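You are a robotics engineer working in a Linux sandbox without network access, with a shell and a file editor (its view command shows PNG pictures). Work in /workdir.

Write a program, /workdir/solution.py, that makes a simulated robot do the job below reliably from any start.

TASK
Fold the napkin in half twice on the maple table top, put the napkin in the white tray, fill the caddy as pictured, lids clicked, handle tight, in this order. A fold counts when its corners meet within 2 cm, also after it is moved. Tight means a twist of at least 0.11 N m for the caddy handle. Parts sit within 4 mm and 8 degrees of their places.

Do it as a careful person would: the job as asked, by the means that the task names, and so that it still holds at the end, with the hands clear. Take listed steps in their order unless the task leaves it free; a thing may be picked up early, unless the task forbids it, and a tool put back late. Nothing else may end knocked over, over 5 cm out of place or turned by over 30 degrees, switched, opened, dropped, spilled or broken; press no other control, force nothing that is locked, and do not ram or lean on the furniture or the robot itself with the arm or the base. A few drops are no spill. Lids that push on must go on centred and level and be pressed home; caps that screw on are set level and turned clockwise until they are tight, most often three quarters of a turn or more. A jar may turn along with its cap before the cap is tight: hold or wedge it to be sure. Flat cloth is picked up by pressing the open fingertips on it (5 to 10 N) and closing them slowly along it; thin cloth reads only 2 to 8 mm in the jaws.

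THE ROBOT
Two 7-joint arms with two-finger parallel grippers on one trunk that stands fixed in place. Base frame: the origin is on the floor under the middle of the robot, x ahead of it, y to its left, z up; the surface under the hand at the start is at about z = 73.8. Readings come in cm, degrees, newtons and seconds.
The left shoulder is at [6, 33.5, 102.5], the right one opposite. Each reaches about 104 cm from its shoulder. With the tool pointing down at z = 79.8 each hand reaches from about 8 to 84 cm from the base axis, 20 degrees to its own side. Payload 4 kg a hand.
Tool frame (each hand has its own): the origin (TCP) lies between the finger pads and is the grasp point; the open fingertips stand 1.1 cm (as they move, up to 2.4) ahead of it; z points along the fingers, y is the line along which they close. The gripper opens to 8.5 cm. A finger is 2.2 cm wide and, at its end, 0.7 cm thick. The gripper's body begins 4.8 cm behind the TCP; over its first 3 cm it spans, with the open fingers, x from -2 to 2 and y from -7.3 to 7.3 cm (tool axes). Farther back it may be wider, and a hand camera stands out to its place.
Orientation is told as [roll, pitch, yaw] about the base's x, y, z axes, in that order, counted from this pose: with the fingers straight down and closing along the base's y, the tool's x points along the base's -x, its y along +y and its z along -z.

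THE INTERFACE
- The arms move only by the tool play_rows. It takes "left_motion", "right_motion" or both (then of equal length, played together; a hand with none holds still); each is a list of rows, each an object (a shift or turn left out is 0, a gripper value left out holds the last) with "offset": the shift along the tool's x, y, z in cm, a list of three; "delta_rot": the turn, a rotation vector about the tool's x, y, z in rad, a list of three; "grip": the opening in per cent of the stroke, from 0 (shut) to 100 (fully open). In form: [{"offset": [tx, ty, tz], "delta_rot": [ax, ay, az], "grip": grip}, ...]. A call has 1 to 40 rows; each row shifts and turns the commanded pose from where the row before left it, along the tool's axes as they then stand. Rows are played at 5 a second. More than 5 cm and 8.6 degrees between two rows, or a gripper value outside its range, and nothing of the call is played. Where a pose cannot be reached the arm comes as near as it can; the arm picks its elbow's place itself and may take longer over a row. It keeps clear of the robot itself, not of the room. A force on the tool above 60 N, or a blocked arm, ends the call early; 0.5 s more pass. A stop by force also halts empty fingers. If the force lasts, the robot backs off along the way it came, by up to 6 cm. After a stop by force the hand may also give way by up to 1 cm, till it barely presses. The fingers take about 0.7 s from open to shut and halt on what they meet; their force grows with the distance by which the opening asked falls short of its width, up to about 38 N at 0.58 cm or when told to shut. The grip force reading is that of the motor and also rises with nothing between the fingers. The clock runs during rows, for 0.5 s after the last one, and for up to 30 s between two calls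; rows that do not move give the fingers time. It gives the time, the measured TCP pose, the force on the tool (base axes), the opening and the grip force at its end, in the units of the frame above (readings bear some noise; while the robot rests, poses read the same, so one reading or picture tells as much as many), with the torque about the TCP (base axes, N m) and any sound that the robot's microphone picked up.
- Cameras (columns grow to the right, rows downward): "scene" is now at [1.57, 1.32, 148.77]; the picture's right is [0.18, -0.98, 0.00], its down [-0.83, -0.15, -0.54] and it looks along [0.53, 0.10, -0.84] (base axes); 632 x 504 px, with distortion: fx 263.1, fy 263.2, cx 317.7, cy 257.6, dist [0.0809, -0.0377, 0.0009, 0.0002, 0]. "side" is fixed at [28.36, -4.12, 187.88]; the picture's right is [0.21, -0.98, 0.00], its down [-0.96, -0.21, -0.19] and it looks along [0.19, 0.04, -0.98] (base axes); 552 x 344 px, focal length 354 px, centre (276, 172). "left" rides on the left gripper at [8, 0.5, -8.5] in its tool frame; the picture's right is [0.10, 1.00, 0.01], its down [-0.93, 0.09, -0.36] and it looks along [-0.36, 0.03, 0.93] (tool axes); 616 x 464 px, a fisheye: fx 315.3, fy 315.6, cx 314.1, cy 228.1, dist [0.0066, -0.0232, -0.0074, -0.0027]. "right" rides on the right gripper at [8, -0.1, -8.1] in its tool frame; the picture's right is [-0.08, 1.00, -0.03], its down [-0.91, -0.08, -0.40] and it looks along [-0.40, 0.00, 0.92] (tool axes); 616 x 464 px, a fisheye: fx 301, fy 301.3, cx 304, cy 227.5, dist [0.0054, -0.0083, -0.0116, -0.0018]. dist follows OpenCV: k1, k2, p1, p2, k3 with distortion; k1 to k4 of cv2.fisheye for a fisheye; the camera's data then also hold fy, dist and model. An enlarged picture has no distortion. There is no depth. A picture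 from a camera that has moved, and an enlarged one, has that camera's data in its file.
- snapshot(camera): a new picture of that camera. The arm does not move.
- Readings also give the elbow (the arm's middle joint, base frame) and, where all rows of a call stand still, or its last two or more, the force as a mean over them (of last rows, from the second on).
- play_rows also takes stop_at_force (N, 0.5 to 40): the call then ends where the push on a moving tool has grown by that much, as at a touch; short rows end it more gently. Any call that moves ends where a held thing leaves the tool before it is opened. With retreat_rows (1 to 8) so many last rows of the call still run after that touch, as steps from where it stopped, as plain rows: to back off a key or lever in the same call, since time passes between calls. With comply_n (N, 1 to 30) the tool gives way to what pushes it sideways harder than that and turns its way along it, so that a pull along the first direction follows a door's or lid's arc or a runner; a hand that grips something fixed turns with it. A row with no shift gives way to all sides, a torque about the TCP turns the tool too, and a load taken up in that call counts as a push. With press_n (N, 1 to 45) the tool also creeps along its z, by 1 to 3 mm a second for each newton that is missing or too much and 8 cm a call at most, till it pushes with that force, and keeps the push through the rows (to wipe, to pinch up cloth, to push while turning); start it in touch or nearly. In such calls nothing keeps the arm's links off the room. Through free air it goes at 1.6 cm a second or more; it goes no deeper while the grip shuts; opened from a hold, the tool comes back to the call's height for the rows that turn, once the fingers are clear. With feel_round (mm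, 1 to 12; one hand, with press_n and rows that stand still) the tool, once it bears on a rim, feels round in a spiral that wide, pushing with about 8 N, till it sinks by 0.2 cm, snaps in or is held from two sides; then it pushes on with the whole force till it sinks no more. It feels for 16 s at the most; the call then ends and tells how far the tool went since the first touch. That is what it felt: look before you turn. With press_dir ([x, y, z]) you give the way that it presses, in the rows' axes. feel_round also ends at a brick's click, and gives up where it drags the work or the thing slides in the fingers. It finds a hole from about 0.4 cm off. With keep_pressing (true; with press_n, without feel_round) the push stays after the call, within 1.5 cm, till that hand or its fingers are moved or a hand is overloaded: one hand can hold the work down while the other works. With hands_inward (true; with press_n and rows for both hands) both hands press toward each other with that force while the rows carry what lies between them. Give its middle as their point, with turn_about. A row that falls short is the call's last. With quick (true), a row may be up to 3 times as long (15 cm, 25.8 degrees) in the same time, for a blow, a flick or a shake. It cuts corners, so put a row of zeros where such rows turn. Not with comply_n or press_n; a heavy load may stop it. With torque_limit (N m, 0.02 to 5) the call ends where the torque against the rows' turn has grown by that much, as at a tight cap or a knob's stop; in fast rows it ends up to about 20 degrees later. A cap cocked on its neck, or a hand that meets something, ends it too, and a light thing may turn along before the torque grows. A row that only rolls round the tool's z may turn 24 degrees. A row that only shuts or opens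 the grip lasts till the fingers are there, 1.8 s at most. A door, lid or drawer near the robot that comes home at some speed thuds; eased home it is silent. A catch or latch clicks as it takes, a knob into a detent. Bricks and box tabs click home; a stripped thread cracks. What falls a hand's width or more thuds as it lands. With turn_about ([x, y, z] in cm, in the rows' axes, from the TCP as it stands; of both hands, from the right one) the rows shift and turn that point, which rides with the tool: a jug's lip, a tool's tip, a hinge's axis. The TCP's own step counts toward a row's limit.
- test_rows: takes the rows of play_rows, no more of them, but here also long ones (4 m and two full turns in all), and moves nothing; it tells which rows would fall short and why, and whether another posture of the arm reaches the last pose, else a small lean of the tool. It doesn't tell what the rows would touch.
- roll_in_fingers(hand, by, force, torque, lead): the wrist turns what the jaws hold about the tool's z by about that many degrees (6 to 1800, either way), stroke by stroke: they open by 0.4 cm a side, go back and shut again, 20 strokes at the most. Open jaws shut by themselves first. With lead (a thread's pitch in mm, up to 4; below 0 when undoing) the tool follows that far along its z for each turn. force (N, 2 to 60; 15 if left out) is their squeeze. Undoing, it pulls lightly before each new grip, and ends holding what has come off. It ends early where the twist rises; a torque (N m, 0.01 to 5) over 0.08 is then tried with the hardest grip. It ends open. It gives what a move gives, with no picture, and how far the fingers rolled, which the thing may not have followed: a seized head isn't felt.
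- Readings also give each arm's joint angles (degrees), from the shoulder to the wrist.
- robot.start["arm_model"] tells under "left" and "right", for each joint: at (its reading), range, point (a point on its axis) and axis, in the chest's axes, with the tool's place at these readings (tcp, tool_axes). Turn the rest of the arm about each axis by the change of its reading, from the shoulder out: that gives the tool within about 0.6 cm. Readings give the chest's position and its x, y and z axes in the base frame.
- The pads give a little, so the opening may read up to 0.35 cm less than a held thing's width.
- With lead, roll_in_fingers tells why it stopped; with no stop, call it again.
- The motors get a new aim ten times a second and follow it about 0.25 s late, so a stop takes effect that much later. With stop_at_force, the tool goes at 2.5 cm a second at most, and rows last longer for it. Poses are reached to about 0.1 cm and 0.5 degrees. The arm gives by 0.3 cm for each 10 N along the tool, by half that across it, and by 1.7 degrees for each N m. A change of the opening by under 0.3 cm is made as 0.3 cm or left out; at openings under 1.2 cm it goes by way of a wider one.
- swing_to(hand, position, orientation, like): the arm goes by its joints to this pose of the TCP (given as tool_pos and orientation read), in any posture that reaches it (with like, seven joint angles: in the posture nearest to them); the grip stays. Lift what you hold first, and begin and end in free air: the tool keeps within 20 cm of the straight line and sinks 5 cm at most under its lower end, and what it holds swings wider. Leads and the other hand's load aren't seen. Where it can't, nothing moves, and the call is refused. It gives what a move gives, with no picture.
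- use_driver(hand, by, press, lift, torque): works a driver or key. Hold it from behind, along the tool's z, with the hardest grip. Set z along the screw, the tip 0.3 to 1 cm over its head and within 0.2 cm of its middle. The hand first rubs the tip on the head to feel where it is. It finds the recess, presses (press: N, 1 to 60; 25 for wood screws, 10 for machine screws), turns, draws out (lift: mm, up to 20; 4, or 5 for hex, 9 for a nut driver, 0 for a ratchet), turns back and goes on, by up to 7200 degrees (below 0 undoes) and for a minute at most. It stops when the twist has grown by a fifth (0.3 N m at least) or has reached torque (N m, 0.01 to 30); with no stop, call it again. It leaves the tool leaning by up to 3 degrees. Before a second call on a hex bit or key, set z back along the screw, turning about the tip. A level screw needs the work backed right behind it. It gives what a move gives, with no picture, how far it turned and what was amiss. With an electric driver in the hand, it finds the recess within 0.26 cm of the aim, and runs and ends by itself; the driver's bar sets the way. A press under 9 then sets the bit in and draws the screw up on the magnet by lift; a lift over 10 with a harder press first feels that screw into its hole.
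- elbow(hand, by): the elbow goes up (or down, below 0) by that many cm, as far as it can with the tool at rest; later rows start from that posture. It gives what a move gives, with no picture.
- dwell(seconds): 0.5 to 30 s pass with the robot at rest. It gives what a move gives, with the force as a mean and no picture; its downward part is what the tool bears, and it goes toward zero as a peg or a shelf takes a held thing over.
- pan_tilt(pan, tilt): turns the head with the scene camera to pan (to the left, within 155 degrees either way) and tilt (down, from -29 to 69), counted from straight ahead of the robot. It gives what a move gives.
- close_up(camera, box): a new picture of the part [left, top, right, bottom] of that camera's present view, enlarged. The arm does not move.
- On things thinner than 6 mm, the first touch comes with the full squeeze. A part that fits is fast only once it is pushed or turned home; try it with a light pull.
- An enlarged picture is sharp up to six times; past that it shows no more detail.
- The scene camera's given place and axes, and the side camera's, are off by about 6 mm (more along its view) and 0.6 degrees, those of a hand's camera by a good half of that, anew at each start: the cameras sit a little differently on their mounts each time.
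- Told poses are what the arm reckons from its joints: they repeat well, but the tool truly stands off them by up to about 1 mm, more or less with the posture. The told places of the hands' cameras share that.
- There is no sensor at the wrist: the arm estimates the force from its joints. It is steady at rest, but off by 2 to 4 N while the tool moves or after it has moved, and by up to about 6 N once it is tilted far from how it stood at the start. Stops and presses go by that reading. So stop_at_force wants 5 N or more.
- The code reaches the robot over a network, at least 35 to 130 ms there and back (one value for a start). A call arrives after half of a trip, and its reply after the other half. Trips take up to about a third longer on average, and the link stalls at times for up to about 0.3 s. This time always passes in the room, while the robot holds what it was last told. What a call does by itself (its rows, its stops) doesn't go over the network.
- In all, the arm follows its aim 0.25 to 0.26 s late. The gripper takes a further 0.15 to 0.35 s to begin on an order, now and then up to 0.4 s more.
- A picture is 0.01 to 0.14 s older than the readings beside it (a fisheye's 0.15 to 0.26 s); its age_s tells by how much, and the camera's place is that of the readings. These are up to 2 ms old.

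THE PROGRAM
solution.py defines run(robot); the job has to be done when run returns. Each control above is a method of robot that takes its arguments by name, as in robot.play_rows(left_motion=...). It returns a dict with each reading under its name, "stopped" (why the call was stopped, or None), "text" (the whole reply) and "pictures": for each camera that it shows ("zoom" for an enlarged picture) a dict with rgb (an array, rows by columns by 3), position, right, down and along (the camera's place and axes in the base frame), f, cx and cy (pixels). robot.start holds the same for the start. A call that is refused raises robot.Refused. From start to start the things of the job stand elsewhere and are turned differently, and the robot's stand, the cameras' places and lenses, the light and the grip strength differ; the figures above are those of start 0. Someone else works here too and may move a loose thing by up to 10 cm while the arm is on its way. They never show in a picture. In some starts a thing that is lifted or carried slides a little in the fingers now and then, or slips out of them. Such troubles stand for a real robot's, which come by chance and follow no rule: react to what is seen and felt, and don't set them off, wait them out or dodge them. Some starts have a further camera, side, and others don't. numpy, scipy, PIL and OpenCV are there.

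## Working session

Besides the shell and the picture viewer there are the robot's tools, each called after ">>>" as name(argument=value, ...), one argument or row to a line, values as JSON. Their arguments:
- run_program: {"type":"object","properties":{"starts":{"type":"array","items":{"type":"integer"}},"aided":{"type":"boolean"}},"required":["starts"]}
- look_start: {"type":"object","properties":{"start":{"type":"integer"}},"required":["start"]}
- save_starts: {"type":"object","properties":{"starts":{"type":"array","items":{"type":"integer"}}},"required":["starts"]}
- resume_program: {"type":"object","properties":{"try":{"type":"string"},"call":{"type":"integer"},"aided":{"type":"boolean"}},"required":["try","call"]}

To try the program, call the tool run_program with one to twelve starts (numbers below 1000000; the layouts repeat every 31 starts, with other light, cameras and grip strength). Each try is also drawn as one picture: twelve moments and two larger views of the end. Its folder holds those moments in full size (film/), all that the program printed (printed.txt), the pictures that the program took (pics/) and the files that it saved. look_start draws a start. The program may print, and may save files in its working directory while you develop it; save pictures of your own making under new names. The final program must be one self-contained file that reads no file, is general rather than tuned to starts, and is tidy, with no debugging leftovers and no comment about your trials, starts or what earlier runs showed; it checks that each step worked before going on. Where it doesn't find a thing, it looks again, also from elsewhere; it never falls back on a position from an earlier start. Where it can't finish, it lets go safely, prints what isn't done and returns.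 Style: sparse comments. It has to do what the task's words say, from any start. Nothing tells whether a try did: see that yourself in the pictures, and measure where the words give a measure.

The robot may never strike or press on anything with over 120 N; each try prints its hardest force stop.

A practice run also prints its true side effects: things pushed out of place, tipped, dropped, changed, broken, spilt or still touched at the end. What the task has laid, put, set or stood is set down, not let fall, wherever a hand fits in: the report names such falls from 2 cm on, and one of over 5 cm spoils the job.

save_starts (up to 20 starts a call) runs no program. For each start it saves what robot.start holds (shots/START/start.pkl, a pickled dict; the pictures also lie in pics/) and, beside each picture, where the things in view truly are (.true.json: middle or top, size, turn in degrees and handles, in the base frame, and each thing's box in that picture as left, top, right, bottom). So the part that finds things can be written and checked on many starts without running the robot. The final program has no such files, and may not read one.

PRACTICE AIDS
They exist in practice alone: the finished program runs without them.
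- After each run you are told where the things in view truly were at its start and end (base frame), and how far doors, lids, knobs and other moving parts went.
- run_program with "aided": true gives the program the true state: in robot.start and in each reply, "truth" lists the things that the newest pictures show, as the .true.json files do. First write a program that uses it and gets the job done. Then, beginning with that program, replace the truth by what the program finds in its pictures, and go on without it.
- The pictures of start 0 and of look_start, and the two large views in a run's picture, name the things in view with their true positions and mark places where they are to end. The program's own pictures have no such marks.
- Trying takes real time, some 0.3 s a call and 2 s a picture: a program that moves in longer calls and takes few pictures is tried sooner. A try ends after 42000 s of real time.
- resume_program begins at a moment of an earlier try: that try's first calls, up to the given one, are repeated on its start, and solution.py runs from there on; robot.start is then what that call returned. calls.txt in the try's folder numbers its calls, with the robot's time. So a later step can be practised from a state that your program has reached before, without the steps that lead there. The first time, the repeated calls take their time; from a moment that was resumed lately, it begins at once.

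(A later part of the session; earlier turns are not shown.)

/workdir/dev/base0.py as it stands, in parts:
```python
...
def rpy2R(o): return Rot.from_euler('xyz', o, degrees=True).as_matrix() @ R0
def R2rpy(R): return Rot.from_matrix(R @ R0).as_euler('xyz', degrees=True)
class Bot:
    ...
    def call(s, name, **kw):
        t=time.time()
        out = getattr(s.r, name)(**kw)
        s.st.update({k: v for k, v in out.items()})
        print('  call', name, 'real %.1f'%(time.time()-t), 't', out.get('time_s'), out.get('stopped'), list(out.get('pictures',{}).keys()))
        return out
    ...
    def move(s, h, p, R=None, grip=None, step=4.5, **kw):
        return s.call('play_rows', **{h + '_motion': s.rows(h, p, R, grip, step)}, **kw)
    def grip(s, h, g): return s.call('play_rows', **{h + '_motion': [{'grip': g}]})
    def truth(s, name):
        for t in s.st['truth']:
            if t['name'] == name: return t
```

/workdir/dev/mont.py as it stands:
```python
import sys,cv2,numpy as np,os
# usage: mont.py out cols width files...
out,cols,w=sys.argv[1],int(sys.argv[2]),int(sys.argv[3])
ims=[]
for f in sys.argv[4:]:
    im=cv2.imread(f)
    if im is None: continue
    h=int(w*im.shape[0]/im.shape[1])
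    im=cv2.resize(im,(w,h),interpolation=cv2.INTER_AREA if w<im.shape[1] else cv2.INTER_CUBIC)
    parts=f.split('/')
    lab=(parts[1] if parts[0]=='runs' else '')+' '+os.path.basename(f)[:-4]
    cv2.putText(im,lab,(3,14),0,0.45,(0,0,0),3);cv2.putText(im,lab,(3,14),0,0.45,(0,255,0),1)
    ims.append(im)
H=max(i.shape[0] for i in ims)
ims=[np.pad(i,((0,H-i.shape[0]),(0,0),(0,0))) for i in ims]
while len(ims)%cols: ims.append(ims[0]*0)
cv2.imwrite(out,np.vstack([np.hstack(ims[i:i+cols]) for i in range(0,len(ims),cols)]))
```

View /workdir/pics/m.png

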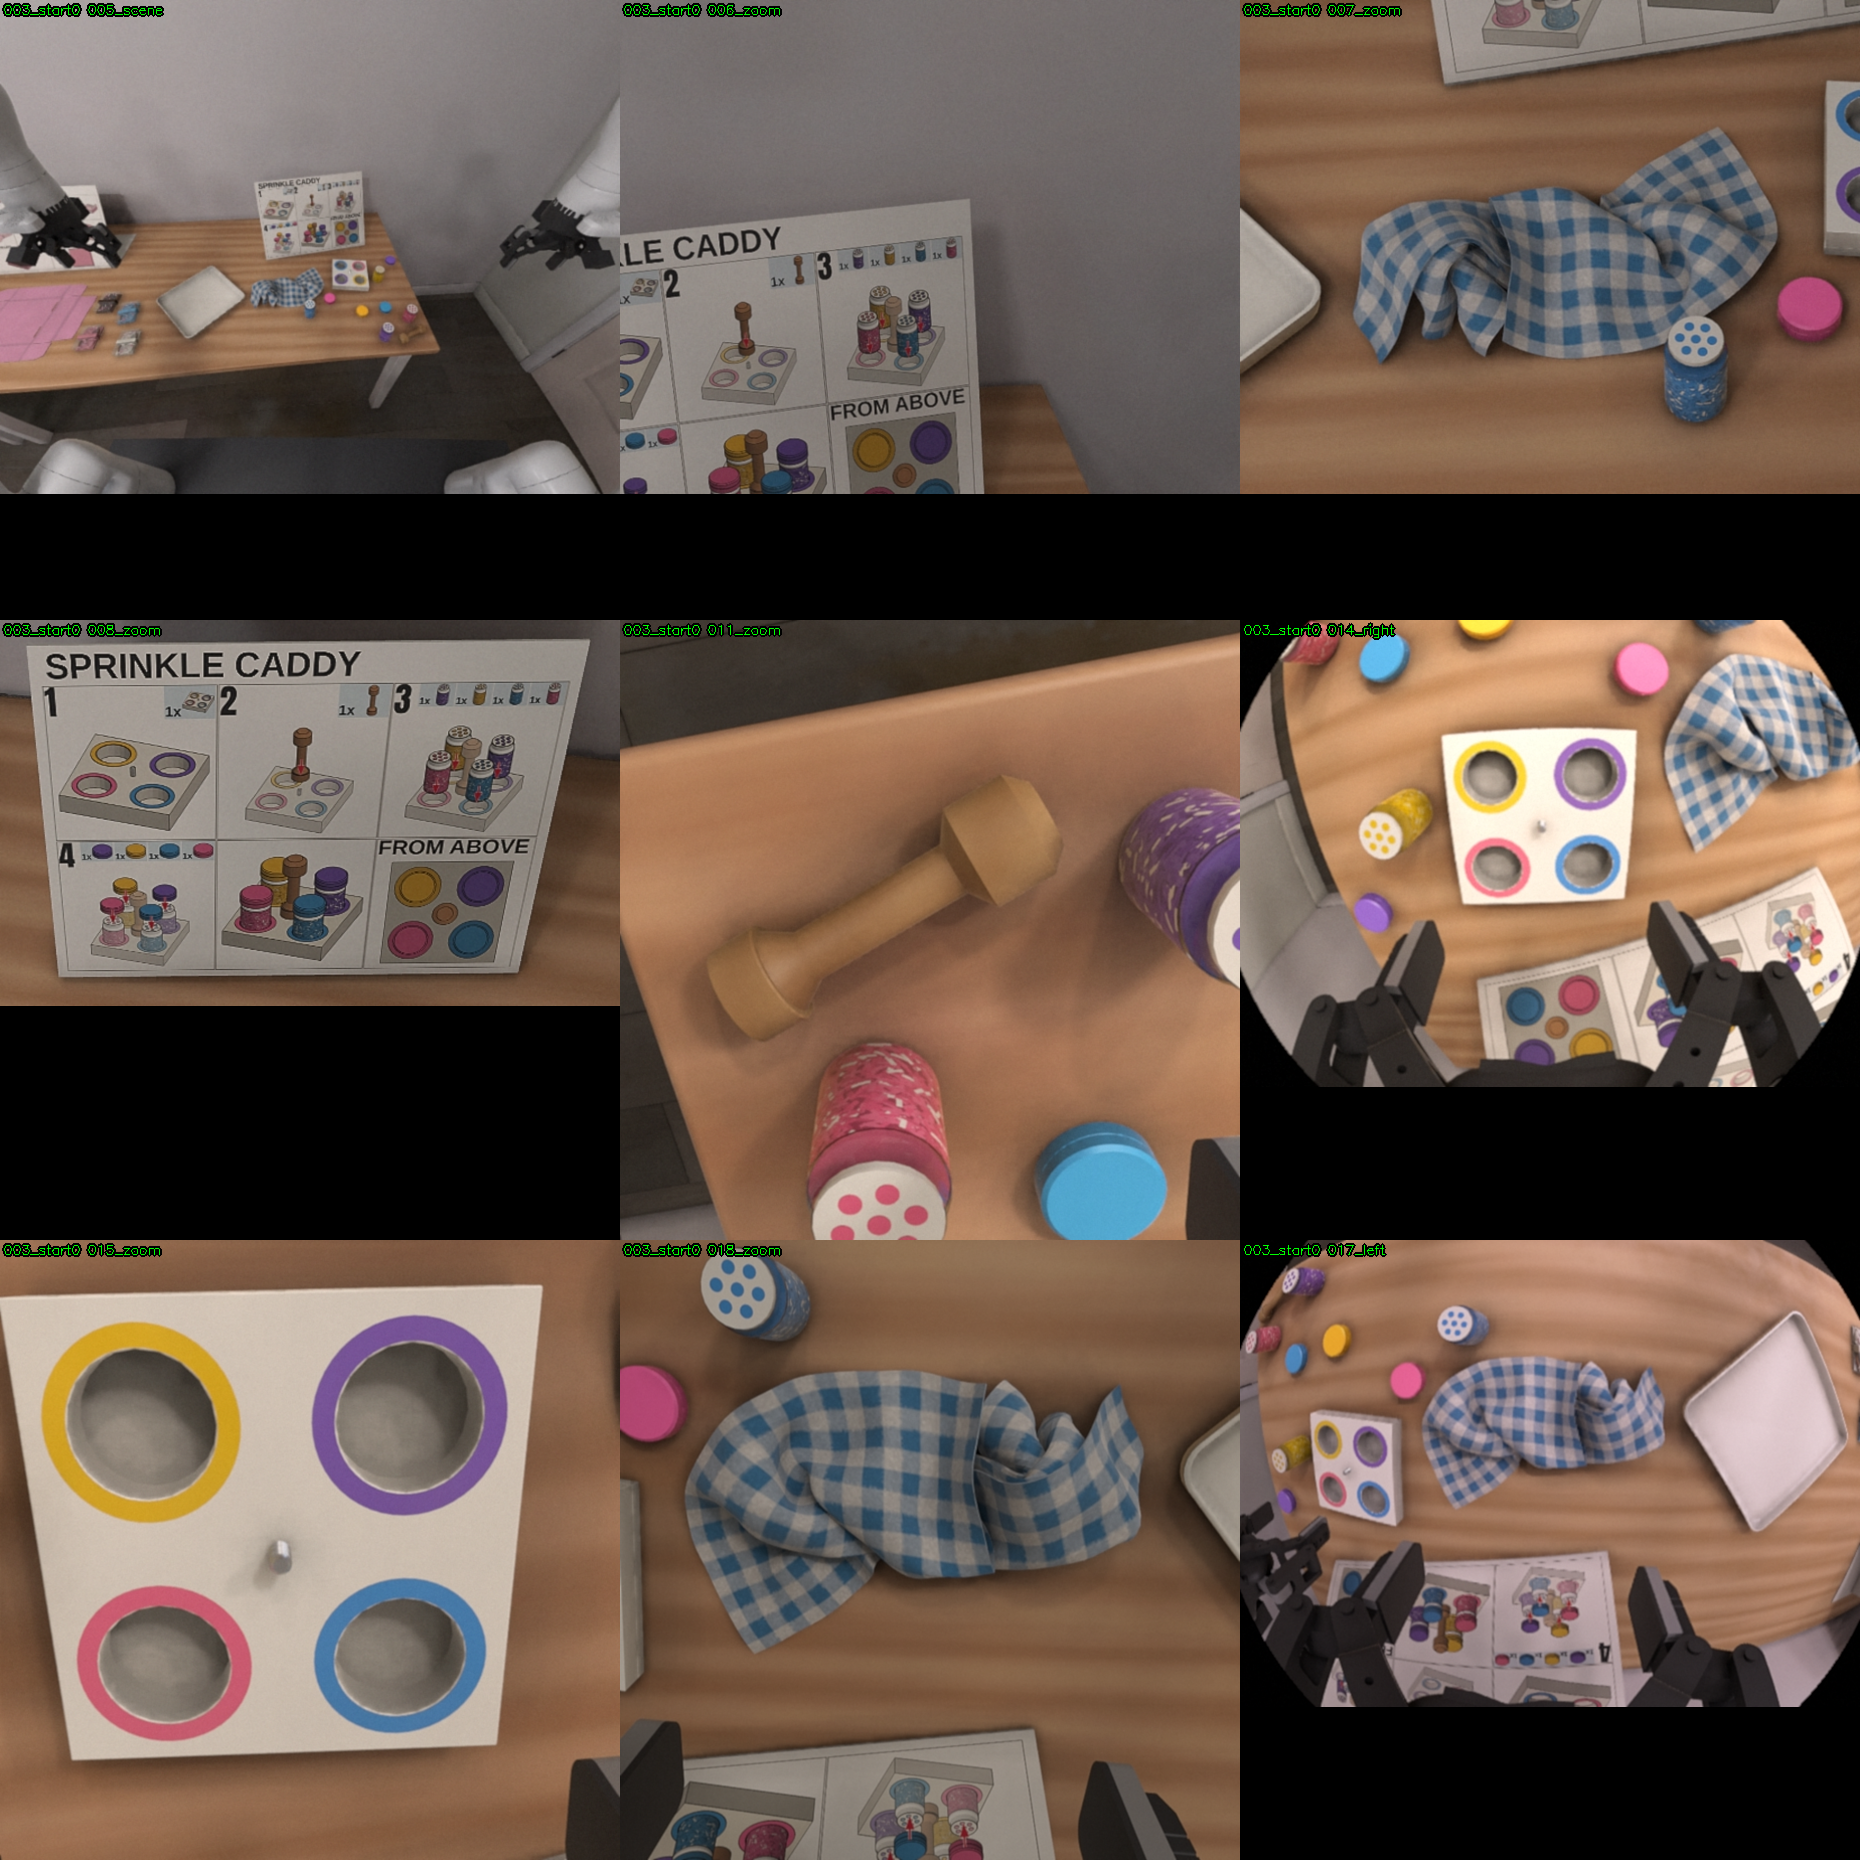

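```bash
cd /workdir; cat dev/base0.py > solution.py; cat >> solution.py <<'E'
def show(b, h):
    s=b.st; print('    ', h, s[h+'_tool_pos'], s[h+'_orientation'], 'F', s[h+'_force'], 'gap', s[h+'_finger_gap'], s[h+'_gripper_force'])
def nap(b):
    n=b.truth('napkin'); print('    NAP', n and (n['own_corners'], n['lies_open'], n['top_z']), n and {k:v for k,v in n.items() if k not in ('own_corners','lies_open','top_z','box','name','corners')})
def zoom_at(b, cam, P, half):
    o=b.call('snapshot', camera=cam); c=o['pictures'][cam]
    d=np.array(P)-c['position']; z=d@c['along']; u=c['cx']+c['f']*(d@c['right'])/z; v=c['cy']+c['f']*(d@c['down'])/z
    r=c['f']*half/z; H,W=c['rgb'].shape[:2]
    return b.call('close_up', camera=cam, box=[int(max(0,u-r*W/H)),int(max(0,v-r)),int(min(W,u+r*W/H)),int(min(H,v+r))])
def run(robot):
    b = Bot(robot)
    b.move('left', [40, 35, 110])
    b.call('pan_tilt', pan=0, tilt=48)
    h='right'
    b.move(h, [38, 10, 95])
    for g in (100, 75, 50, 25, 0):
        b.move(h, [38, 10, 77.5], grip=g); b.grip(h,g)
        o=b.move(h, [38, 10, 74], step=0.15, stop_at_force=6); show(b,h)
        o=b.call('dwell', seconds=0.5); show(b,h)
    print(o['text'])
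    b.move(h, [38, 10, 90], grip=45)
    R=rpy2R([0,0,-15])
    b.move(h, [68.6, -0.6, 90], R)
    b.move(h, [68.6, -0.6, 77.2], R); show(b,h)
    o=b.call('play_rows', right_motion=[{}]*6+[{'grip':g} for g in (40,35,30,25,20,15,10,5,0,0,0)], press_n=7); show(b,h); print(o['text'])
    b.call('snapshot', camera='right'); nap(b)
    b.move(h, [62, 5, 95], R, step=2); show(b,h)
    zoom_at(b,'scene',[58,8,85],22); nap(b)
    b.move(h, [55, 10, 124], R, step=2); show(b,h)
    b.call('dwell', seconds=2)
    zoom_at(b,'scene',[55,10,102],24); nap(b)
    b.call('swing_to', hand='left', position=[45,38,100], orientation=R2rpy(np.array([[0,0,1.],[-0.94,-0.342,0],[0.342,-0.94,0]]).T).tolist())
    b.call('snapshot', camera='left'); nap(b)
    for i in range(3):
        b.move(h, [55,10,124], rpy2R([0,0,-15-60*(i+1)])); b.call('dwell', seconds=1)
        b.call('snapshot', camera='left'); nap(b)
E
```

```text
(no output)
```

>>> run_program(
  starts=[0],
  aided=true,
)

```text
start 0: the program ran to its end; ended at 78 s after 46 calls; force stops 0; side effects: ws napkin is still touched; picture: runs/004_start0/film.png
truly, at the start (base frame, cm): napkin middle [58.8, 9.7, 75.5], its own corners [[51.7, 19.1, 73.9], [52.2, 12.8, 74.0], [70.7, -1.1, 73.8], [52.4, 11.7, 75.3]], 29% lying open; maple table top top [65.0, 47.8, 73.8], turned -85.0 degrees; tray top [54.9, 37.4, 74.2], turned -43.0 degrees; sprinkle caddy middle [66.1, -14.7, 75.6], turned 87.0 degrees; pink sprinkle shaker middle [48.4, -32.0, 76.8], turned -78.0 degrees; blue sprinkle shaker middle [49.6, 0.3, 76.8], turned 144.0 degrees; yellow sprinkle shaker middle [64.6, -24.9, 76.8], turned 72.0 degrees; purple sprinkle shaker middle [41.8, -23.1, 76.8], turned -140.0 degrees; pink shaker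 lid middle [55.4, -6.7, 74.5], turned -41.0 degrees; blue shaker lid middle [52.1, -25.4, 74.5], turned -132.0 degrees; yellow shaker lid middle [50.4, -17.3, 74.5], turned -33.0 degrees; purple shaker lid middle [74.0, -31.8, 74.5], turned -22.0 degrees; caddy handle middle [42.2, -31.2, 75.2], turned -63.0 degrees; white tray middle [54.9, 37.4, 74.8], turned -43.0 degrees
truly, at the end (base frame, cm): napkin middle [56.0, 9.9, 83.3], its own corners [[51.8, 19.0, 73.9], [55.6, 6.7, 73.8], [61.2, 5.5, 102.6], [59.0, 4.0, 74.9]], 14% lying open; maple table top top [65.0, 47.8, 73.8], turned -85.0 degrees; tray top [54.9, 37.4, 74.2], turned -43.0 degrees; sprinkle caddy middle [66.1, -14.7, 75.6], turned 87.0 degrees; pink sprinkle shaker middle [48.4, -32.0, 76.8], turned -78.0 degrees; blue sprinkle shaker middle [49.6, 0.3, 76.8], turned 144.0 degrees; yellow sprinkle shaker middle [64.6, -24.9, 76.8], turned 72.0 degrees; purple sprinkle shaker middle [41.8, -23.1, 76.8], turned -140.0 degrees; pink shaker lid middle [55.4, -6.7, 74.5], turned -41.0 degrees; blue shaker lid middle [52.1, -25.4, 74.5], turned -132.0 degrees; yellow shaker lid middle [50.4, -17.3, 74.5], turned -33.0 degrees; purple shaker lid middle [74.0, -31.8, 74.5], turned -22.0 degrees; caddy handle middle [42.2, -31.2, 75.2], turned -63.0 degrees; white tray middle [54.9, 37.4, 74.8], turned -43.0 degrees; white pack middle [39.8, 54.5, 74.8], turned -83.0 degrees; blue pack middle [50.0, 59.4, 74.8], turned -77.0 degrees
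.4]
right_ft_torque: [-0.2, -0.11, 0.01]
right_finger_gap: 0.2
right_gripper_force: 13.4
right_joint angles: [18.4, 76.7, -41.8, 31.6, 41.3, 79.1, 125.9]
right_elbow: [45.01, -20.7, 112.49]
right joints allow a turn about the tool's z of: [320.0, -50.0]
chest position: [-0.01, 0.01, 102.49]
chest axes: [[1.0, 0.0, 0.0002], [0.0, 1.0, 0.0], [-0.0002, 0.0, 1.0]]
head pan, tilt: [-0.1, 48.0]
  call snapshot real 1.3 t None None ['right']
    NAP ([[51.7, 19.1, 73.9], [52.2, 12.8, 74.0], [70.8, -1.1, 75.0], [52.4, 11.6, 75.3]], 0.27, 80.0) {'centre': [58.9, 9.7, 75.5]}
  call play_rows real 12.5 t 60.1 None []
     right [61.93, 5.08, 94.44] [-0.5, 0.3, -14.8] F [0.0, 1.7, -1.7] gap 0.2 13.4
  call snapshot real 0.8 t None None ['scene']
  call close_up real 0.9 t None None ['zoom']
    NAP ([[52.0, 18.5, 73.8], [52.0, 12.5, 73.8], [64.0, 4.5, 93.1], [54.1, 8.0, 73.8]], 0.16, 93.1) {'centre': [57.8, 9.8, 78.7]}
  call play_rows real 4.6 t 62.0 None []
     right [60.01, 6.34, 102.11] [0.0, 0.1, -14.8] F [-0.7, 1.4, -2.6] gap 0.2 13.6
  call dwell real 5.1 t 64.6 None []
  call snapshot real 0.8 t None None ['scene']
  call close_up real 0.7 t None None ['zoom']
    NAP ([[51.8, 19.0, 73.9], [54.8, 7.7, 73.8], [62.1, 5.8, 100.8], [60.5, 2.2, 73.8]], 0.15, 100.8) {'centre': [56.6, 9.4, 82.2]}
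  call swing_to real 10.1 t 68.2 None []
  call snapshot real 1.1 t None None ['left']
    NAP ([[51.8, 19.0, 73.9], [54.8, 7.7, 73.8], [62.1, 5.8, 100.8], [60.5, 2.2, 73.8]], 0.15, 100.8) {'centre': [56.6, 9.4, 82.2]}
  call play_rows real 5.1 t 70.0 None []
  call dwell real 4.3 t 71.6 None []
  call snapshot real 1.0 t None None ['left']
    NAP ([[51.8, 19.0, 73.9], [54.7, 7.7, 73.8], [61.8, 5.7, 101.5], [59.6, 3.3, 73.8]], 0.15, 101.5) {'centre': [56.3, 9.6, 82.6]}
  call play_rows real 4.3 t 73.2 None []
  call dwell real 3.7 t 74.8 None []
  call snapshot real 0.9 t None None ['left']
    NAP ([[51.8, 19.0, 73.9], [54.7, 7.6, 73.8], [61.5, 5.7, 102.1], [59.3, 3.7, 74.4]], 0.14, 102.1) {'centre': [56.1, 9.8, 83.0]}
  call play_rows real 2.8 t 75.8 None []
  call dwell real 3.9 t 77.4 None []
  call snapshot real 1.0 t None None ['left']
    NAP ([[51.8, 19.0, 73.9], [55.6, 6.7, 73.8], [61.2, 5.5, 102.6], [59.1, 4.0, 74.9]], 0.14, 102.6) {'centre': [56.0, 9.9, 83.3]}
```

```bash
cd /workdir; head -c 3800 runs/004_start0/printed.txt; python3 dev/mont.py pics/m.png 3 520 $(ls runs/004_start0/pics/*.png | grep -v -e scene -e 000_ | head -6)
```

```text
  call play_rows real 1.5 t 2.2 None []
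  call pan_tilt real 0.7 t 3.5 None []
  call play_rows real 1.5 t 6.0 None []
  call play_rows real 1.1 t 7.4 None []
  call play_rows real 0.5 t 8.2 None []
  call play_rows real 2.9 t 13.2 stopped in row 22 (right hand): the force on the tool changed by as much as was asked; the commanded pose now lies on the row's line, as far along as the tool got []
     right [38.09, 10.02, 74.8] [0.1, 0.0, -0.1] F [-0.4, 0.3, 0.7] gap 8.53 0.2
  call dwell real 0.9 t 14.3 None []
     right [38.1, 10.02, 74.8] [0.1, 0.0, -0.1] F [-0.4, 0.4, 0.3] gap 8.53 0.2
  call play_rows real 0.8 t 15.6 None []
  call play_rows real 0.5 t 16.4 None []
  call play_rows real 2.2 t 20.2 stopped in row 16 (right hand): the force on the tool changed by as much as was asked; the commanded pose now lies on the row's line, as far along as the tool got []
     right [38.0, 9.99, 75.49] [0.1, 0.0, -0.1] F [0.1, 0.6, 1.0] gap 6.44 0.1
  call dwell real 1.0 t 21.3 None []
     right [38.0, 10.0, 75.49] [0.1, 0.0, -0.1] F [0.2, 0.8, 0.5] gap 6.44 0.1
  call play_rows real 0.9 t 22.6 None []
  call play_rows real 0.5 t 23.4 None []
  call play_rows real 2.0 t 26.9 stopped in row 14 (right hand): the force on the tool changed by as much as was asked; the commanded pose now lies on the row's line, as far along as the tool got []
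     right [38.01, 10.0, 75.96] [0.0, 0.1, -0.1] F [-2.7, 0.5, -0.9] gap 4.23 0.0
  call dwell real 0.9 t 28.0 None []
     right [38.03, 10.01, 75.96] [0.0, 0.0, -0.1] F [-2.6, 0.8, -1.4] gap 4.23 0.0
  call play_rows real 0.8 t 29.3 None []
  call play_rows real 0.5 t 30.1 None []
  call play_rows real 1.9 t 33.3 stopped in row 13 (right hand): the force on the tool changed by as much as was asked; the commanded pose now lies on the row's line, as far along as the tool got []
     right [37.98, 10.0, 76.11] [0.0, 0.1, -0.1] F [-0.8, 1.9, 1.0] gap 2.12 0.0
  call dwell real 1.0 t 34.4 None []
     right [37.99, 10.01, 76.11] [0.0, 0.0, -0.1] F [-0.7, 2.3, 0.5] gap 2.12 0.2
  call play_rows real 0.9 t 35.7 None []
  call play_rows real 0.6 t 36.6 None []
  call play_rows real 2.2 t 39.5 stopped in row 11 (right hand): the force on the tool changed by as much as was asked; the commanded pose now lies on the row's line, as far along as the tool got []
     right [37.96, 9.98, 76.09] [0.0, 0.0, -0.1] F [-1.3, 0.3, 0.6] gap 0.0 27.8
  call dwell real 1.0 t 40.6 None []
     right [37.96, 9.98, 76.09] [0.0, 0.0, -0.1] F [-1.4, 0.4, 0.3] gap 0.0 28.1
time_s: 40.6
left_tool_pos: [40.03, 34.99, 110.01]
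left_orientation: [0.0, -0.1, 0.1]
left_force: [-1.4, 0.9, 0.6]
left_mean force: [-1.33, 0.97, 0.55]
left_ft_torque: [-0.09, -0.32, -0.12]
left_finger_gap: 8.53
left_gripper_force: 0.0
left_joint angles: [-53.1, 8.8, -57.4, 91.2, 7.5, 84.0, 175.2]
left_elbow: [8.92, 38.21, 144.09]
right_tool_pos: [37.96, 9.98, 76.09]
right_orientation: [0.0, 0.0, -0.1]
right_force: [-1.4, 0.4, 0.3]
right_mean force: [-1.41, 0.38, 0.35]
right_ft_torque: [-0.01, -0.28, 0.01]
right_finger_gap: 0.0
right_gripper_force: 28.1
right_joint angles: [29.0, 59.1, -45.3, 86.0, 47.7, 55.4, 91.6]
right_elbow: [37.71, -16.19, 124.5]
chest position: [0.01, 0.01, 102.49]
chest axes: [[1.0, 0.0, 0.0], [0.0, 1.0, 0.0], [0.0, 0.0, 1.0]]
head pan, tilt: [-0.1, 48.0]
  call play_rows real 1.4 t 42.8 None []
  call play_rows real 2.0 t 45.9 None []
  call play_rows real 1.0 t 47.1 None []
     right [68.74, -0.6, 77.36] [0.1, -0.1, -14.7] F [0.7, 1.2, 1.3] gap 3.8 0.0
  call play_rows real 28.1 t 56.4 None []
     right [68.75, -0.62, 76.23] [0.3, -0.2, -14.9] F [-0.8, 1.8, 7.1] gap 0.2 13.4
time_s: 56.4
left_tool_pos: [40.01, 34.99, 110.02]
left_orientation: [0.0, -0.1, 0.1]
left_force: [0.0, 0.5, 0.4]
left_mean force: [0.06, 0.51, 0.4]
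left_ft_torque:
```

View /workdir/pics/m.png

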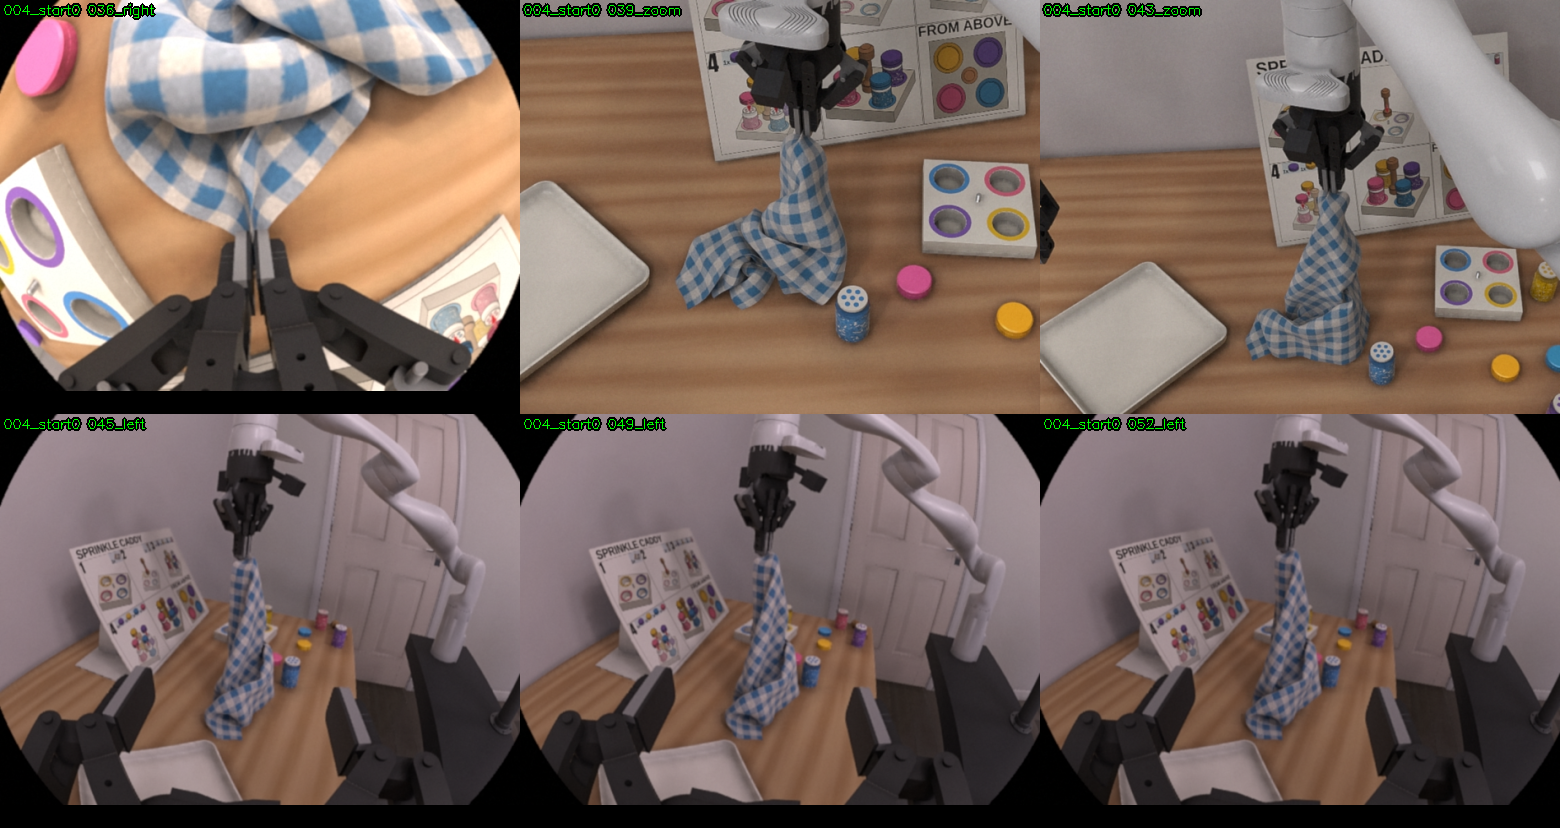

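```bash
cd /workdir; python3 -c "import torch" 2>&1; python3 -c "import numba" 2>&1; python3 -c "import matplotlib" 2>&1; which gcc cc; pip list 2>/dev/null | head -40
```

```text
Traceback (most recent call last):
  File "<string>", line 1, in <module>
    import torch
ModuleNotFoundError: No module named 'torch'
Traceback (most recent call last):
  File "<string>", line 1, in <module>
    import numba
ModuleNotFoundError: No module named 'numba'
Traceback (most recent call last):
  File "<string>", line 1, in <module>
    import matplotlib
ModuleNotFoundError: No module named 'matplotlib'which: no gcc in (/usr/local/sbin:/usr/local/bin:/usr/sbin:/usr/bin:/sbin:/bin)
which: no cc in (/usr/local/sbin:/usr/local/bin:/usr/sbin:/usr/bin:/sbin:/bin)
```

```bash
cd /workdir; mkdir -p src; cat > src/a_geom.py <<'E'
"""Fold the napkin twice, lay it in the tray, then assemble the sprinkle caddy."""
import itertools

import cv2
import numpy as np
from scipy import ndimage, optimize
from scipy.spatial.transform import Rotation

UP = np.array([0., 0., 1.])
TOOL_DOWN = np.diag([-1., 1., -1.])


class Trouble(Exception):
    """A step did not work out."""


def norm(v):
    return float(np.linalg.norm(v))


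def unit(v):
    return np.asarray(v, float) / max(norm(v), 1e-9)


def wrap(angle, period=360.):
    return (angle + period / 2) % period - period / 2


def heading(v):
    return float(np.degrees(np.arctan2(v[1], v[0])))


def way(angle):
    return np.array([np.cos(np.radians(angle)), np.sin(np.radians(angle))])


def perp(v):
    return np.array([-v[1], v[0]])


def at(xy, z):
    return np.array([xy[0], xy[1], z], float)


def turn(axis, angle):
    return Rotation.from_rotvec(unit(axis) * np.radians(angle)).as_matrix()


def rotvec(R):
    return Rotation.from_matrix(R).as_rotvec()


def angle_between(Ra, Rb):
    return float(np.degrees(norm(rotvec(Ra.T @ Rb))))


def tool(yaw, lean=(0., 0.)):
    """Tool axes: turned by yaw, then the fingers swung from straight down toward lean (degrees)."""
    return turn([lean[1], -lean[0], 0.], norm(lean)) @ turn(UP, yaw) @ TOOL_DOWN


def yaw_and_lean(R):
    lean = unit(R[:2, 2]) * np.degrees(np.arccos(np.clip(-R[2, 2], -1, 1)))
    upright = turn([lean[1], -lean[0], 0.], -norm(lean)) @ R
    return heading(-upright[:, 0]), lean


def tip_reach(gap):
    """How far the fingertips stand ahead of the TCP at this opening."""
    return float(np.interp(gap, [0, 2.1, 3.2, 4.2, 5.3, 6.4, 8.5], [2.35, 2.34, 2.28, 2.18, 1.98, 1.71, 1.05]))


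class View:
    """A picture with its camera model."""

    def __init__(self, picture):
        self.rgb = np.ascontiguousarray(picture['rgb'])
        self.eye = np.array(picture['position'], float)
        u, _, vt = np.linalg.svd(np.array([picture['right'], picture['down'], picture['along']], float))
        self.axes = u @ vt
        self.focal = np.array([picture['f'], picture.get('fy', picture['f'])], float)
        self.centre = np.array([picture['cx'], picture['cy']], float) - 0.5
        self.model = picture.get('model')
        self.dist = picture.get('dist')
        self.size = np.array(self.rgb.shape[1::-1])

    def _bend(self, theta):
        return theta * (1 + sum(k * theta ** (2 * i + 2) for i, k in enumerate(self.dist)))

    def project(self, points):
        c = (np.asarray(points, float) - self.eye) @ self.axes.T
        if self.model == 'fisheye':
            r = np.maximum(np.hypot(c[..., 0], c[..., 1]), 1e-9)
            theta = np.arctan2(r, c[..., 2])
            xy = c[..., :2] * (np.where(theta < 1.05, self._bend(theta), 9.) / r)[..., None]
        else:
            xy = c[..., :2] / np.maximum(c[..., 2:], 1e-3)
            if self.dist is not None:
                k1, k2, p1, p2, k3 = self.dist
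                x, y = xy[..., 0], xy[..., 1]
                r2 = np.minimum(x * x + y * y, 2.4)
                gain = 1 + k1 * r2 + k2 * r2 ** 2 + k3 * r2 ** 3
                xy = np.stack([x * gain + 2 * p1 * x * y + p2 * (r2 + 2 * x * x),
                               y * gain + p1 * (r2 + 2 * y * y) + 2 * p2 * x * y], -1)
        return xy * self.focal + self.centre

    def rays(self, pixels):
        xy = (np.asarray(pixels, float) - self.centre) / self.focal
        if self.model == 'fisheye':
            r = np.maximum(np.linalg.norm(xy, axis=-1, keepdims=True), 1e-9)
            table = np.linspace(0, 1.15, 300)
            xy = xy / r * np.tan(np.interp(r, self._bend(table), table))
        elif self.dist is not None:
            xy = cv2.undistortPoints(xy.reshape(-1, 1, 2), np.eye(3), np.array(self.dist, float)).reshape(xy.shape)
        d = np.concatenate([xy, np.ones_like(xy[..., :1])], -1) @ self.axes
        return d / np.linalg.norm(d, axis=-1, keepdims=True)

    def on_plane(self, pixels, z):
        d = self.rays(pixels)
        return self.eye[:2] + d[..., :2] * (z - self.eye[2]) / np.minimum(d[..., 2:], -1e-3)

    def sees(self, points, margin=0):
        px = self.project(points)
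        return np.all((px >= margin) & (px <= self.size - 1 - margin), axis=-1)

    def sample(self, points, image=None):
        """The picture's values at an array of points; zero outside the picture."""
        px = np.clip(self.project(points), -9, 9999).astype(np.float32)
        flat = px.ndim == 2
        px = px[None] if flat else px
        values = cv2.remap(self.rgb if image is None else image, px[..., 0], px[..., 1], cv2.INTER_LINEAR)
        return values[0] if flat else values


class Plan:
    """A square raster of the table seen from above: columns run along x, rows along y."""

    def __init__(self, middle, half, cell):
        self.cell = cell
        self.n = int(round(2 * half / cell)) + 1
        self.origin = np.asarray(middle, float)[:2] - half
        steps = np.arange(self.n) * cell
        self.xy = np.stack(np.meshgrid(steps, steps), -1) + self.origin

    def points(self, z):
        return np.dstack([self.xy, np.broadcast_to(z, self.xy.shape[:2])])

    def to_xy(self, cells):
        return np.asarray(cells, float) * self.cell + self.origin

    def to_cells(self, xy):
        return (np.asarray(xy, float)[..., :2] - self.origin) / self.cell

    def read(self, raster, xy, outside=0.):
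        cells = self.to_cells(xy)
        flat = cells.reshape(-1, 2)
        values = ndimage.map_coordinates(np.asarray(raster, np.float32), flat.T[::-1], order=1, cval=outside)
        return values.reshape(cells.shape[:-1])

    def disc(self, radius):
        k = 2 * max(1, int(round(radius / self.cell))) + 1
        return cv2.getStructuringElement(cv2.MORPH_ELLIPSE, (k, k))
E
cat > src/b_robot.py <<'E'


STROKE = 8.5
WRIST = 30.95
STRETCH = 71.5


class Arm:
    """Readings and kinematics of one arm."""

    def __init__(self, bot, name, model):
        self.bot, self.name = bot, name
        self.side = 1 if name == 'left' else -1
        chest = np.array(bot.state['chest position'])
        self.home = np.array(model['at'])
        self.limits = np.array(model['range'])
        self.pivots = np.array(model['point']) + chest
        self.spins = np.array([unit(a) for a in model['axis']])
        self.home_tcp = np.array(model['tcp']) + chest
        self.home_axes = np.array(model['tool_axes']).T
        self.shoulder = at(self.pivots[0], self.pivots[1][2])

    def reading(self, key):
        return np.array(self.bot.state[f'{self.name}_{key}'], float)

    pos = property(lambda self: self.reading('tool_pos'))
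    joints = property(lambda self: self.reading('joint angles'))
    force = property(lambda self: self.reading('force'))
    gap = property(lambda self: float(self.reading('finger_gap')))
    tip = property(lambda self: self.pos + self.axes[:, 2] * tip_reach(self.gap))
    other = property(lambda self: self.bot.right if self.side > 0 else self.bot.left)

    @property
    def axes(self):
        return Rotation.from_euler('xyz', self.reading('orientation'), degrees=True).as_matrix() @ TOOL_DOWN

    def forward(self, joints):
        steps = Rotation.from_rotvec(self.spins * np.radians(joints - self.home)[:, None]).as_matrix()
        R, t, pivots, spins = np.eye(3), np.zeros(3), [], []
        for step, pivot, spin in zip(steps, self.pivots, self.spins):
            pivots.append(R @ pivot + t)
            spins.append(R @ spin)
            R = R @ step
            t = pivots[-1] - R @ pivot
        return R @ self.home_tcp + t, R @ self.home_axes, np.array(pivots), np.array(spins)

    def stretch(self, pos, R):
        return norm(pos - WRIST * R[:, 2] - self.shoulder)

    def bearing(self, pos, R=TOOL_DOWN):
        return heading(at(pos, 0) - WRIST * R[:, 2] - self.shoulder)

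    def roll_of(self, pos, R):
        """The wrist's roll at a pose, roughly; its stops lie near +-175 degrees."""
        return wrap(yaw_and_lean(R)[0] - self.bearing(pos, R) - self.side * 170)

    def path(self, pos, R=None, start=None, speed=4.5, rows=None):
        """Poses on a straight line, the wrist rolling the way round that its stops allow."""
        p0, R0 = start or (self.pos, self.axes)
        pos, R = np.asarray(pos, float), R0 if R is None else R
        (yaw0, lean0), (yaw1, lean1) = yaw_and_lean(R0), yaw_and_lean(R)
        sweep = self.roll_of(pos, R) - self.roll_of(p0, R0) + wrap(self.bearing(pos, R) - self.bearing(p0, R0))
        if abs(wrap(yaw1 - yaw0)) < 2:
            sweep = wrap(yaw1 - yaw0)
        least = int(np.ceil(max(1, norm(pos - p0) / speed, (abs(sweep) + 0.0) / 8., np.hypot(abs(sweep) + 0.4 * norm(lean1 - lean0), norm(lean1 - lean0)) / 8.)))
        n = max(least, rows or 0)
        return [(p0 + (pos - p0) * s, tool(yaw0 + sweep * s, lean0 + (lean1 - lean0) * s))
                for s in np.arange(1, n + 1) / n]

    def rows(self, poses, gaps=None):
        p0, R0 = self.pos, self.axes
        rows = []
        for i, (p, R) in enumerate(poses):
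            rows.append({'offset': (R0.T @ (p - p0)).tolist(), 'delta_rot': rotvec(R0.T @ R).tolist()})
            if gaps is not None:
                rows[-1]['grip'] = float(np.clip(100 * np.broadcast_to(gaps, len(poses))[i] / STROKE, 0, 100))
            p0, R0 = p, R
        return rows

    def play(self, rows, **options):
        return self.bot.play({self: rows}, **options)

    def move(self, pos, R=None, gap=None, speed=4.5, settle=0, **options):
        poses = self.path(pos, R, speed=speed)
        return self.play(self.rows(poses + poses[-1:] * settle, gap), **options)

    def shift(self, by, **options):
        return self.move(self.pos + by, **options)

    def grip(self, gap):
        return self.play([{'grip': float(np.clip(100 * gap / STROKE, 0, 100))}])

    def swing(self, pos, R, **options):
        angles = Rotation.from_matrix(R @ TOOL_DOWN).as_euler('xyz', degrees=True)
        return self.bot.call('swing_to', hand=self.name, position=np.asarray(pos, float).tolist(),
                             orientation=angles.tolist(), **options)


class Bot:
    """The robot's controls with its latest readings."""

    def __init__(self, robot):
        self.robot = robot
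        self.state = dict(robot.start)
        self.left, self.right = self.arms = [Arm(self, n, robot.start['arm_model'][n]) for n in ('left', 'right')]
        self.views = {name: View(p) for name, p in robot.start['pictures'].items()}
        self.mounts = {a.name: (a.axes.T @ (self.views[a.name].eye - a.pos), self.views[a.name].axes @ a.axes)
                       for a in self.arms}

    def call(self, control, **arguments):
        reply = getattr(self.robot, control)(**arguments)
        self.state.update(reply)
        return reply

    def play(self, motions, **options):
        """Play rows of one or both arms; gives why they were stopped, or None."""
        count = max(len(rows) for rows in motions.values())
        for first in range(0, count, 40):
            parts = {f'{arm.name}_motion': (rows + [{}] * (count - len(rows)))[first:first + 40]
                     for arm, rows in motions.items()}
            stopped = self.call('play_rows', **parts, **options)['stopped']
            if stopped:
                return stopped
        return None

    def move_both(self, goals, speed=4.5, gap=None, **options):
        n = max(len(arm.path(*goal, speed=speed)) for arm, goal in goals.items())
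        return self.play({arm: arm.rows(arm.path(*goal, rows=n), gap) for arm, goal in goals.items()}, **options)

    def wait(self, seconds):
        self.call('dwell', seconds=seconds)

    def look(self, camera):
        self.views[camera] = View(self.call('snapshot', camera=camera)['pictures'][camera])
        return self.views[camera]

    def lens(self, camera):
        """The camera's present geometry, without taking a picture."""
        view = copy.copy(self.views[camera])
        if camera in self.mounts:
            arm = getattr(self, camera)
            view.eye, view.axes = arm.pos + arm.axes @ self.mounts[camera][0], self.mounts[camera][1] @ arm.axes.T
        return view

    def zoom(self, camera, point, radius):
        lens = self.lens(camera)
        middle = np.clip(lens.project(point), 0, lens.size - 1)
        offset = np.asarray(point) - lens.eye
        depth = norm(offset) if camera in self.mounts else (offset @ lens.axes[2]) ** 2 / norm(offset)
        half = np.clip(lens.focal[0] * np.arctan(radius / depth) / lens.size[1], 1 / 12, 0.45) * lens.size
        middle = np.clip(middle, half, lens.size - half)
        box = [int(round(v)) for v in (*(middle - half), *(middle + half))]
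        return View(self.call('close_up', camera=camera, box=box)['pictures']['zoom'])

    def face(self, point):
        d = np.asarray(point) - self.views['scene'].eye
        tilt = np.degrees(np.arctan2(-d[2], norm(d[:2])))
        self.call('pan_tilt', pan=heading(point), tilt=float(np.clip(tilt, -25, 68)))
        return self.look('scene')
E
sed -i 's/^import itertools/import copy\nimport itertools/' src/a_geom.py
cat > dev/devlib.py <<'E'


# ---- dev helpers ----
import time, pickle, os, re
_LOG = open('log.txt', 'w', buffering=1)
np.set_printoptions(precision=2, suppress=True, linewidth=200)
def log(*a): print(*a, file=_LOG)
class Spy:
    def __init__(s, robot):
        s._r = robot; s.Refused = robot.Refused; s.n = 0; s.t0 = time.time(); s.truth = {}
        s.resumed = None
        s.start = robot.start
        if 'arm_model' not in robot.start or robot.start.get('time_s', 1) > 0:
            k = int(re.search(r'start(\d+)', os.getcwd()).group(1))
            s.start = pickle.load(open(f'/workdir/dev/starts/{k}.pkl', 'rb')); s.resumed = robot.start
        else:
            k = int(re.search(r'start(\d+)', os.getcwd()).group(1))
            pickle.dump(dict(robot.start), open(f'/workdir/dev/starts/{k}.pkl', 'wb'))
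        s.k = k
        for t in (s.start.get('truth') or []) + (robot.start.get('truth') or []): s.truth[t['name']] = t
    def __getattr__(s, name):
        def f(**kw):
            t = time.time(); s.n += 1
            try: o = getattr(s._r, name)(**kw)
            except s.Refused as e:
                log(f'  #{s.n} {name} REFUSED {e}'); raise
            for th in o.get('truth') or []: s.truth[th['name']] = th
            hs = [h for h in ('left', 'right') if h + '_motion' in kw or kw.get('hand') == h]
            ex = ' '.join(f"{h[0].upper()} {o[h+'_tool_pos']} {o[h+'_orientation']} F{o[h+'_force']} g{o[h+'_finger_gap']} j{[round(x) for x in o[h+'_joint angles']]}" for h in hs if h + '_tool_pos' in o)
            opt = {k: v for k, v in kw.items() if 'motion' not in k and k not in ('hand', 'position', 'orientation', 'like')}
            log(f"  #{s.n} {name} {opt or ''} r{time.time()-t:.1f} t{o.get('time_s','')} {ex} {(o.get('stopped') or '')[:150]}")
            return o
        return f
def dev_bot(robot):
    global SPY
    SPY = Spy(robot); bot = Bot(SPY)
    if SPY.resumed is not None:
        bot.state.update(SPY.resumed)
        if 'left_tool_pos' not in SPY.resumed: bot.wait(0.5)
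        bot.look('scene')
    return bot
def nap(tag=''):
    n = SPY.truth.get('napkin')
    if n: log('NAP', tag, n['own_corners'], 'open', n['lies_open'], 'top', n['top_z'], {k: v for k, v in n.items() if k not in ('own_corners', 'lies_open', 'top_z', 'box', 'name', 'corners')})
    return n and np.array(n['own_corners'])
E
mkdir -p dev/starts
cat > dev/mk.sh <<'E'
#!/bin/bash
# mk.sh exp.py : library + dev helpers + experiment -> solution.py
cd /workdir; cat src/*.py dev/devlib.py "$@" > solution.py; python3 -m py_compile solution.py
E
chmod +x dev/mk.sh
cat > dev/e1.py <<'E'
def pinch(arm, xy, yaw, tz, lean=(0,0), gap=3.5):
    R = tool(yaw, lean)
    sink = 1.1*abs(R[2,0])
    p = at(xy, tz+sink) - R[:,2]*2.35
    arm.move(p+[0,0,9], R, gap=gap)
    arm.move(p+[0,0,0.6], R)
    g=100*gap/STROKE
    arm.play([{}]*3+[{'grip':x} for x in np.linspace(g,0,4)[1:]], press_n=6)
def run(robot):
    bot = dev_bot(robot); L,Rt=bot.arms
    tz=SPY.truth['maple table top']['top'][2]
    c=nap()
    L.move([35,45,105], tool(70))
    bot.face([45,5,95])
    cen=np.array(SPY.truth['napkin']['centre'])
    d=unit(cen[:2]-c[2,:2]) if SPY.k else way(165)
    pinch(Rt, c[2,:2]+d*2, heading(-d), tz)
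    Rt.move(at(cen,97))
    Rt.move([48,8,125], tool(-30, way(45)*35), speed=3)
    bot.wait(1)
    bot.zoom('scene',[48,8,100],27); nap()
    Rl=np.array([[0,0,1.],[-1,0,0],[0,-1,0]]).T
    L.swing([48,30,88], turn([0,1,0],1)@Rl)
    bot.look('left'); nap()
    for i in range(5):
        Rt.move([48,8,125], tool(-30-45*(i+1), way(45)*35)); bot.wait(0.5)
        bot.look('left'); nap()
E
dev/mk.sh dev/e1.py
```

```text
(no output)
```

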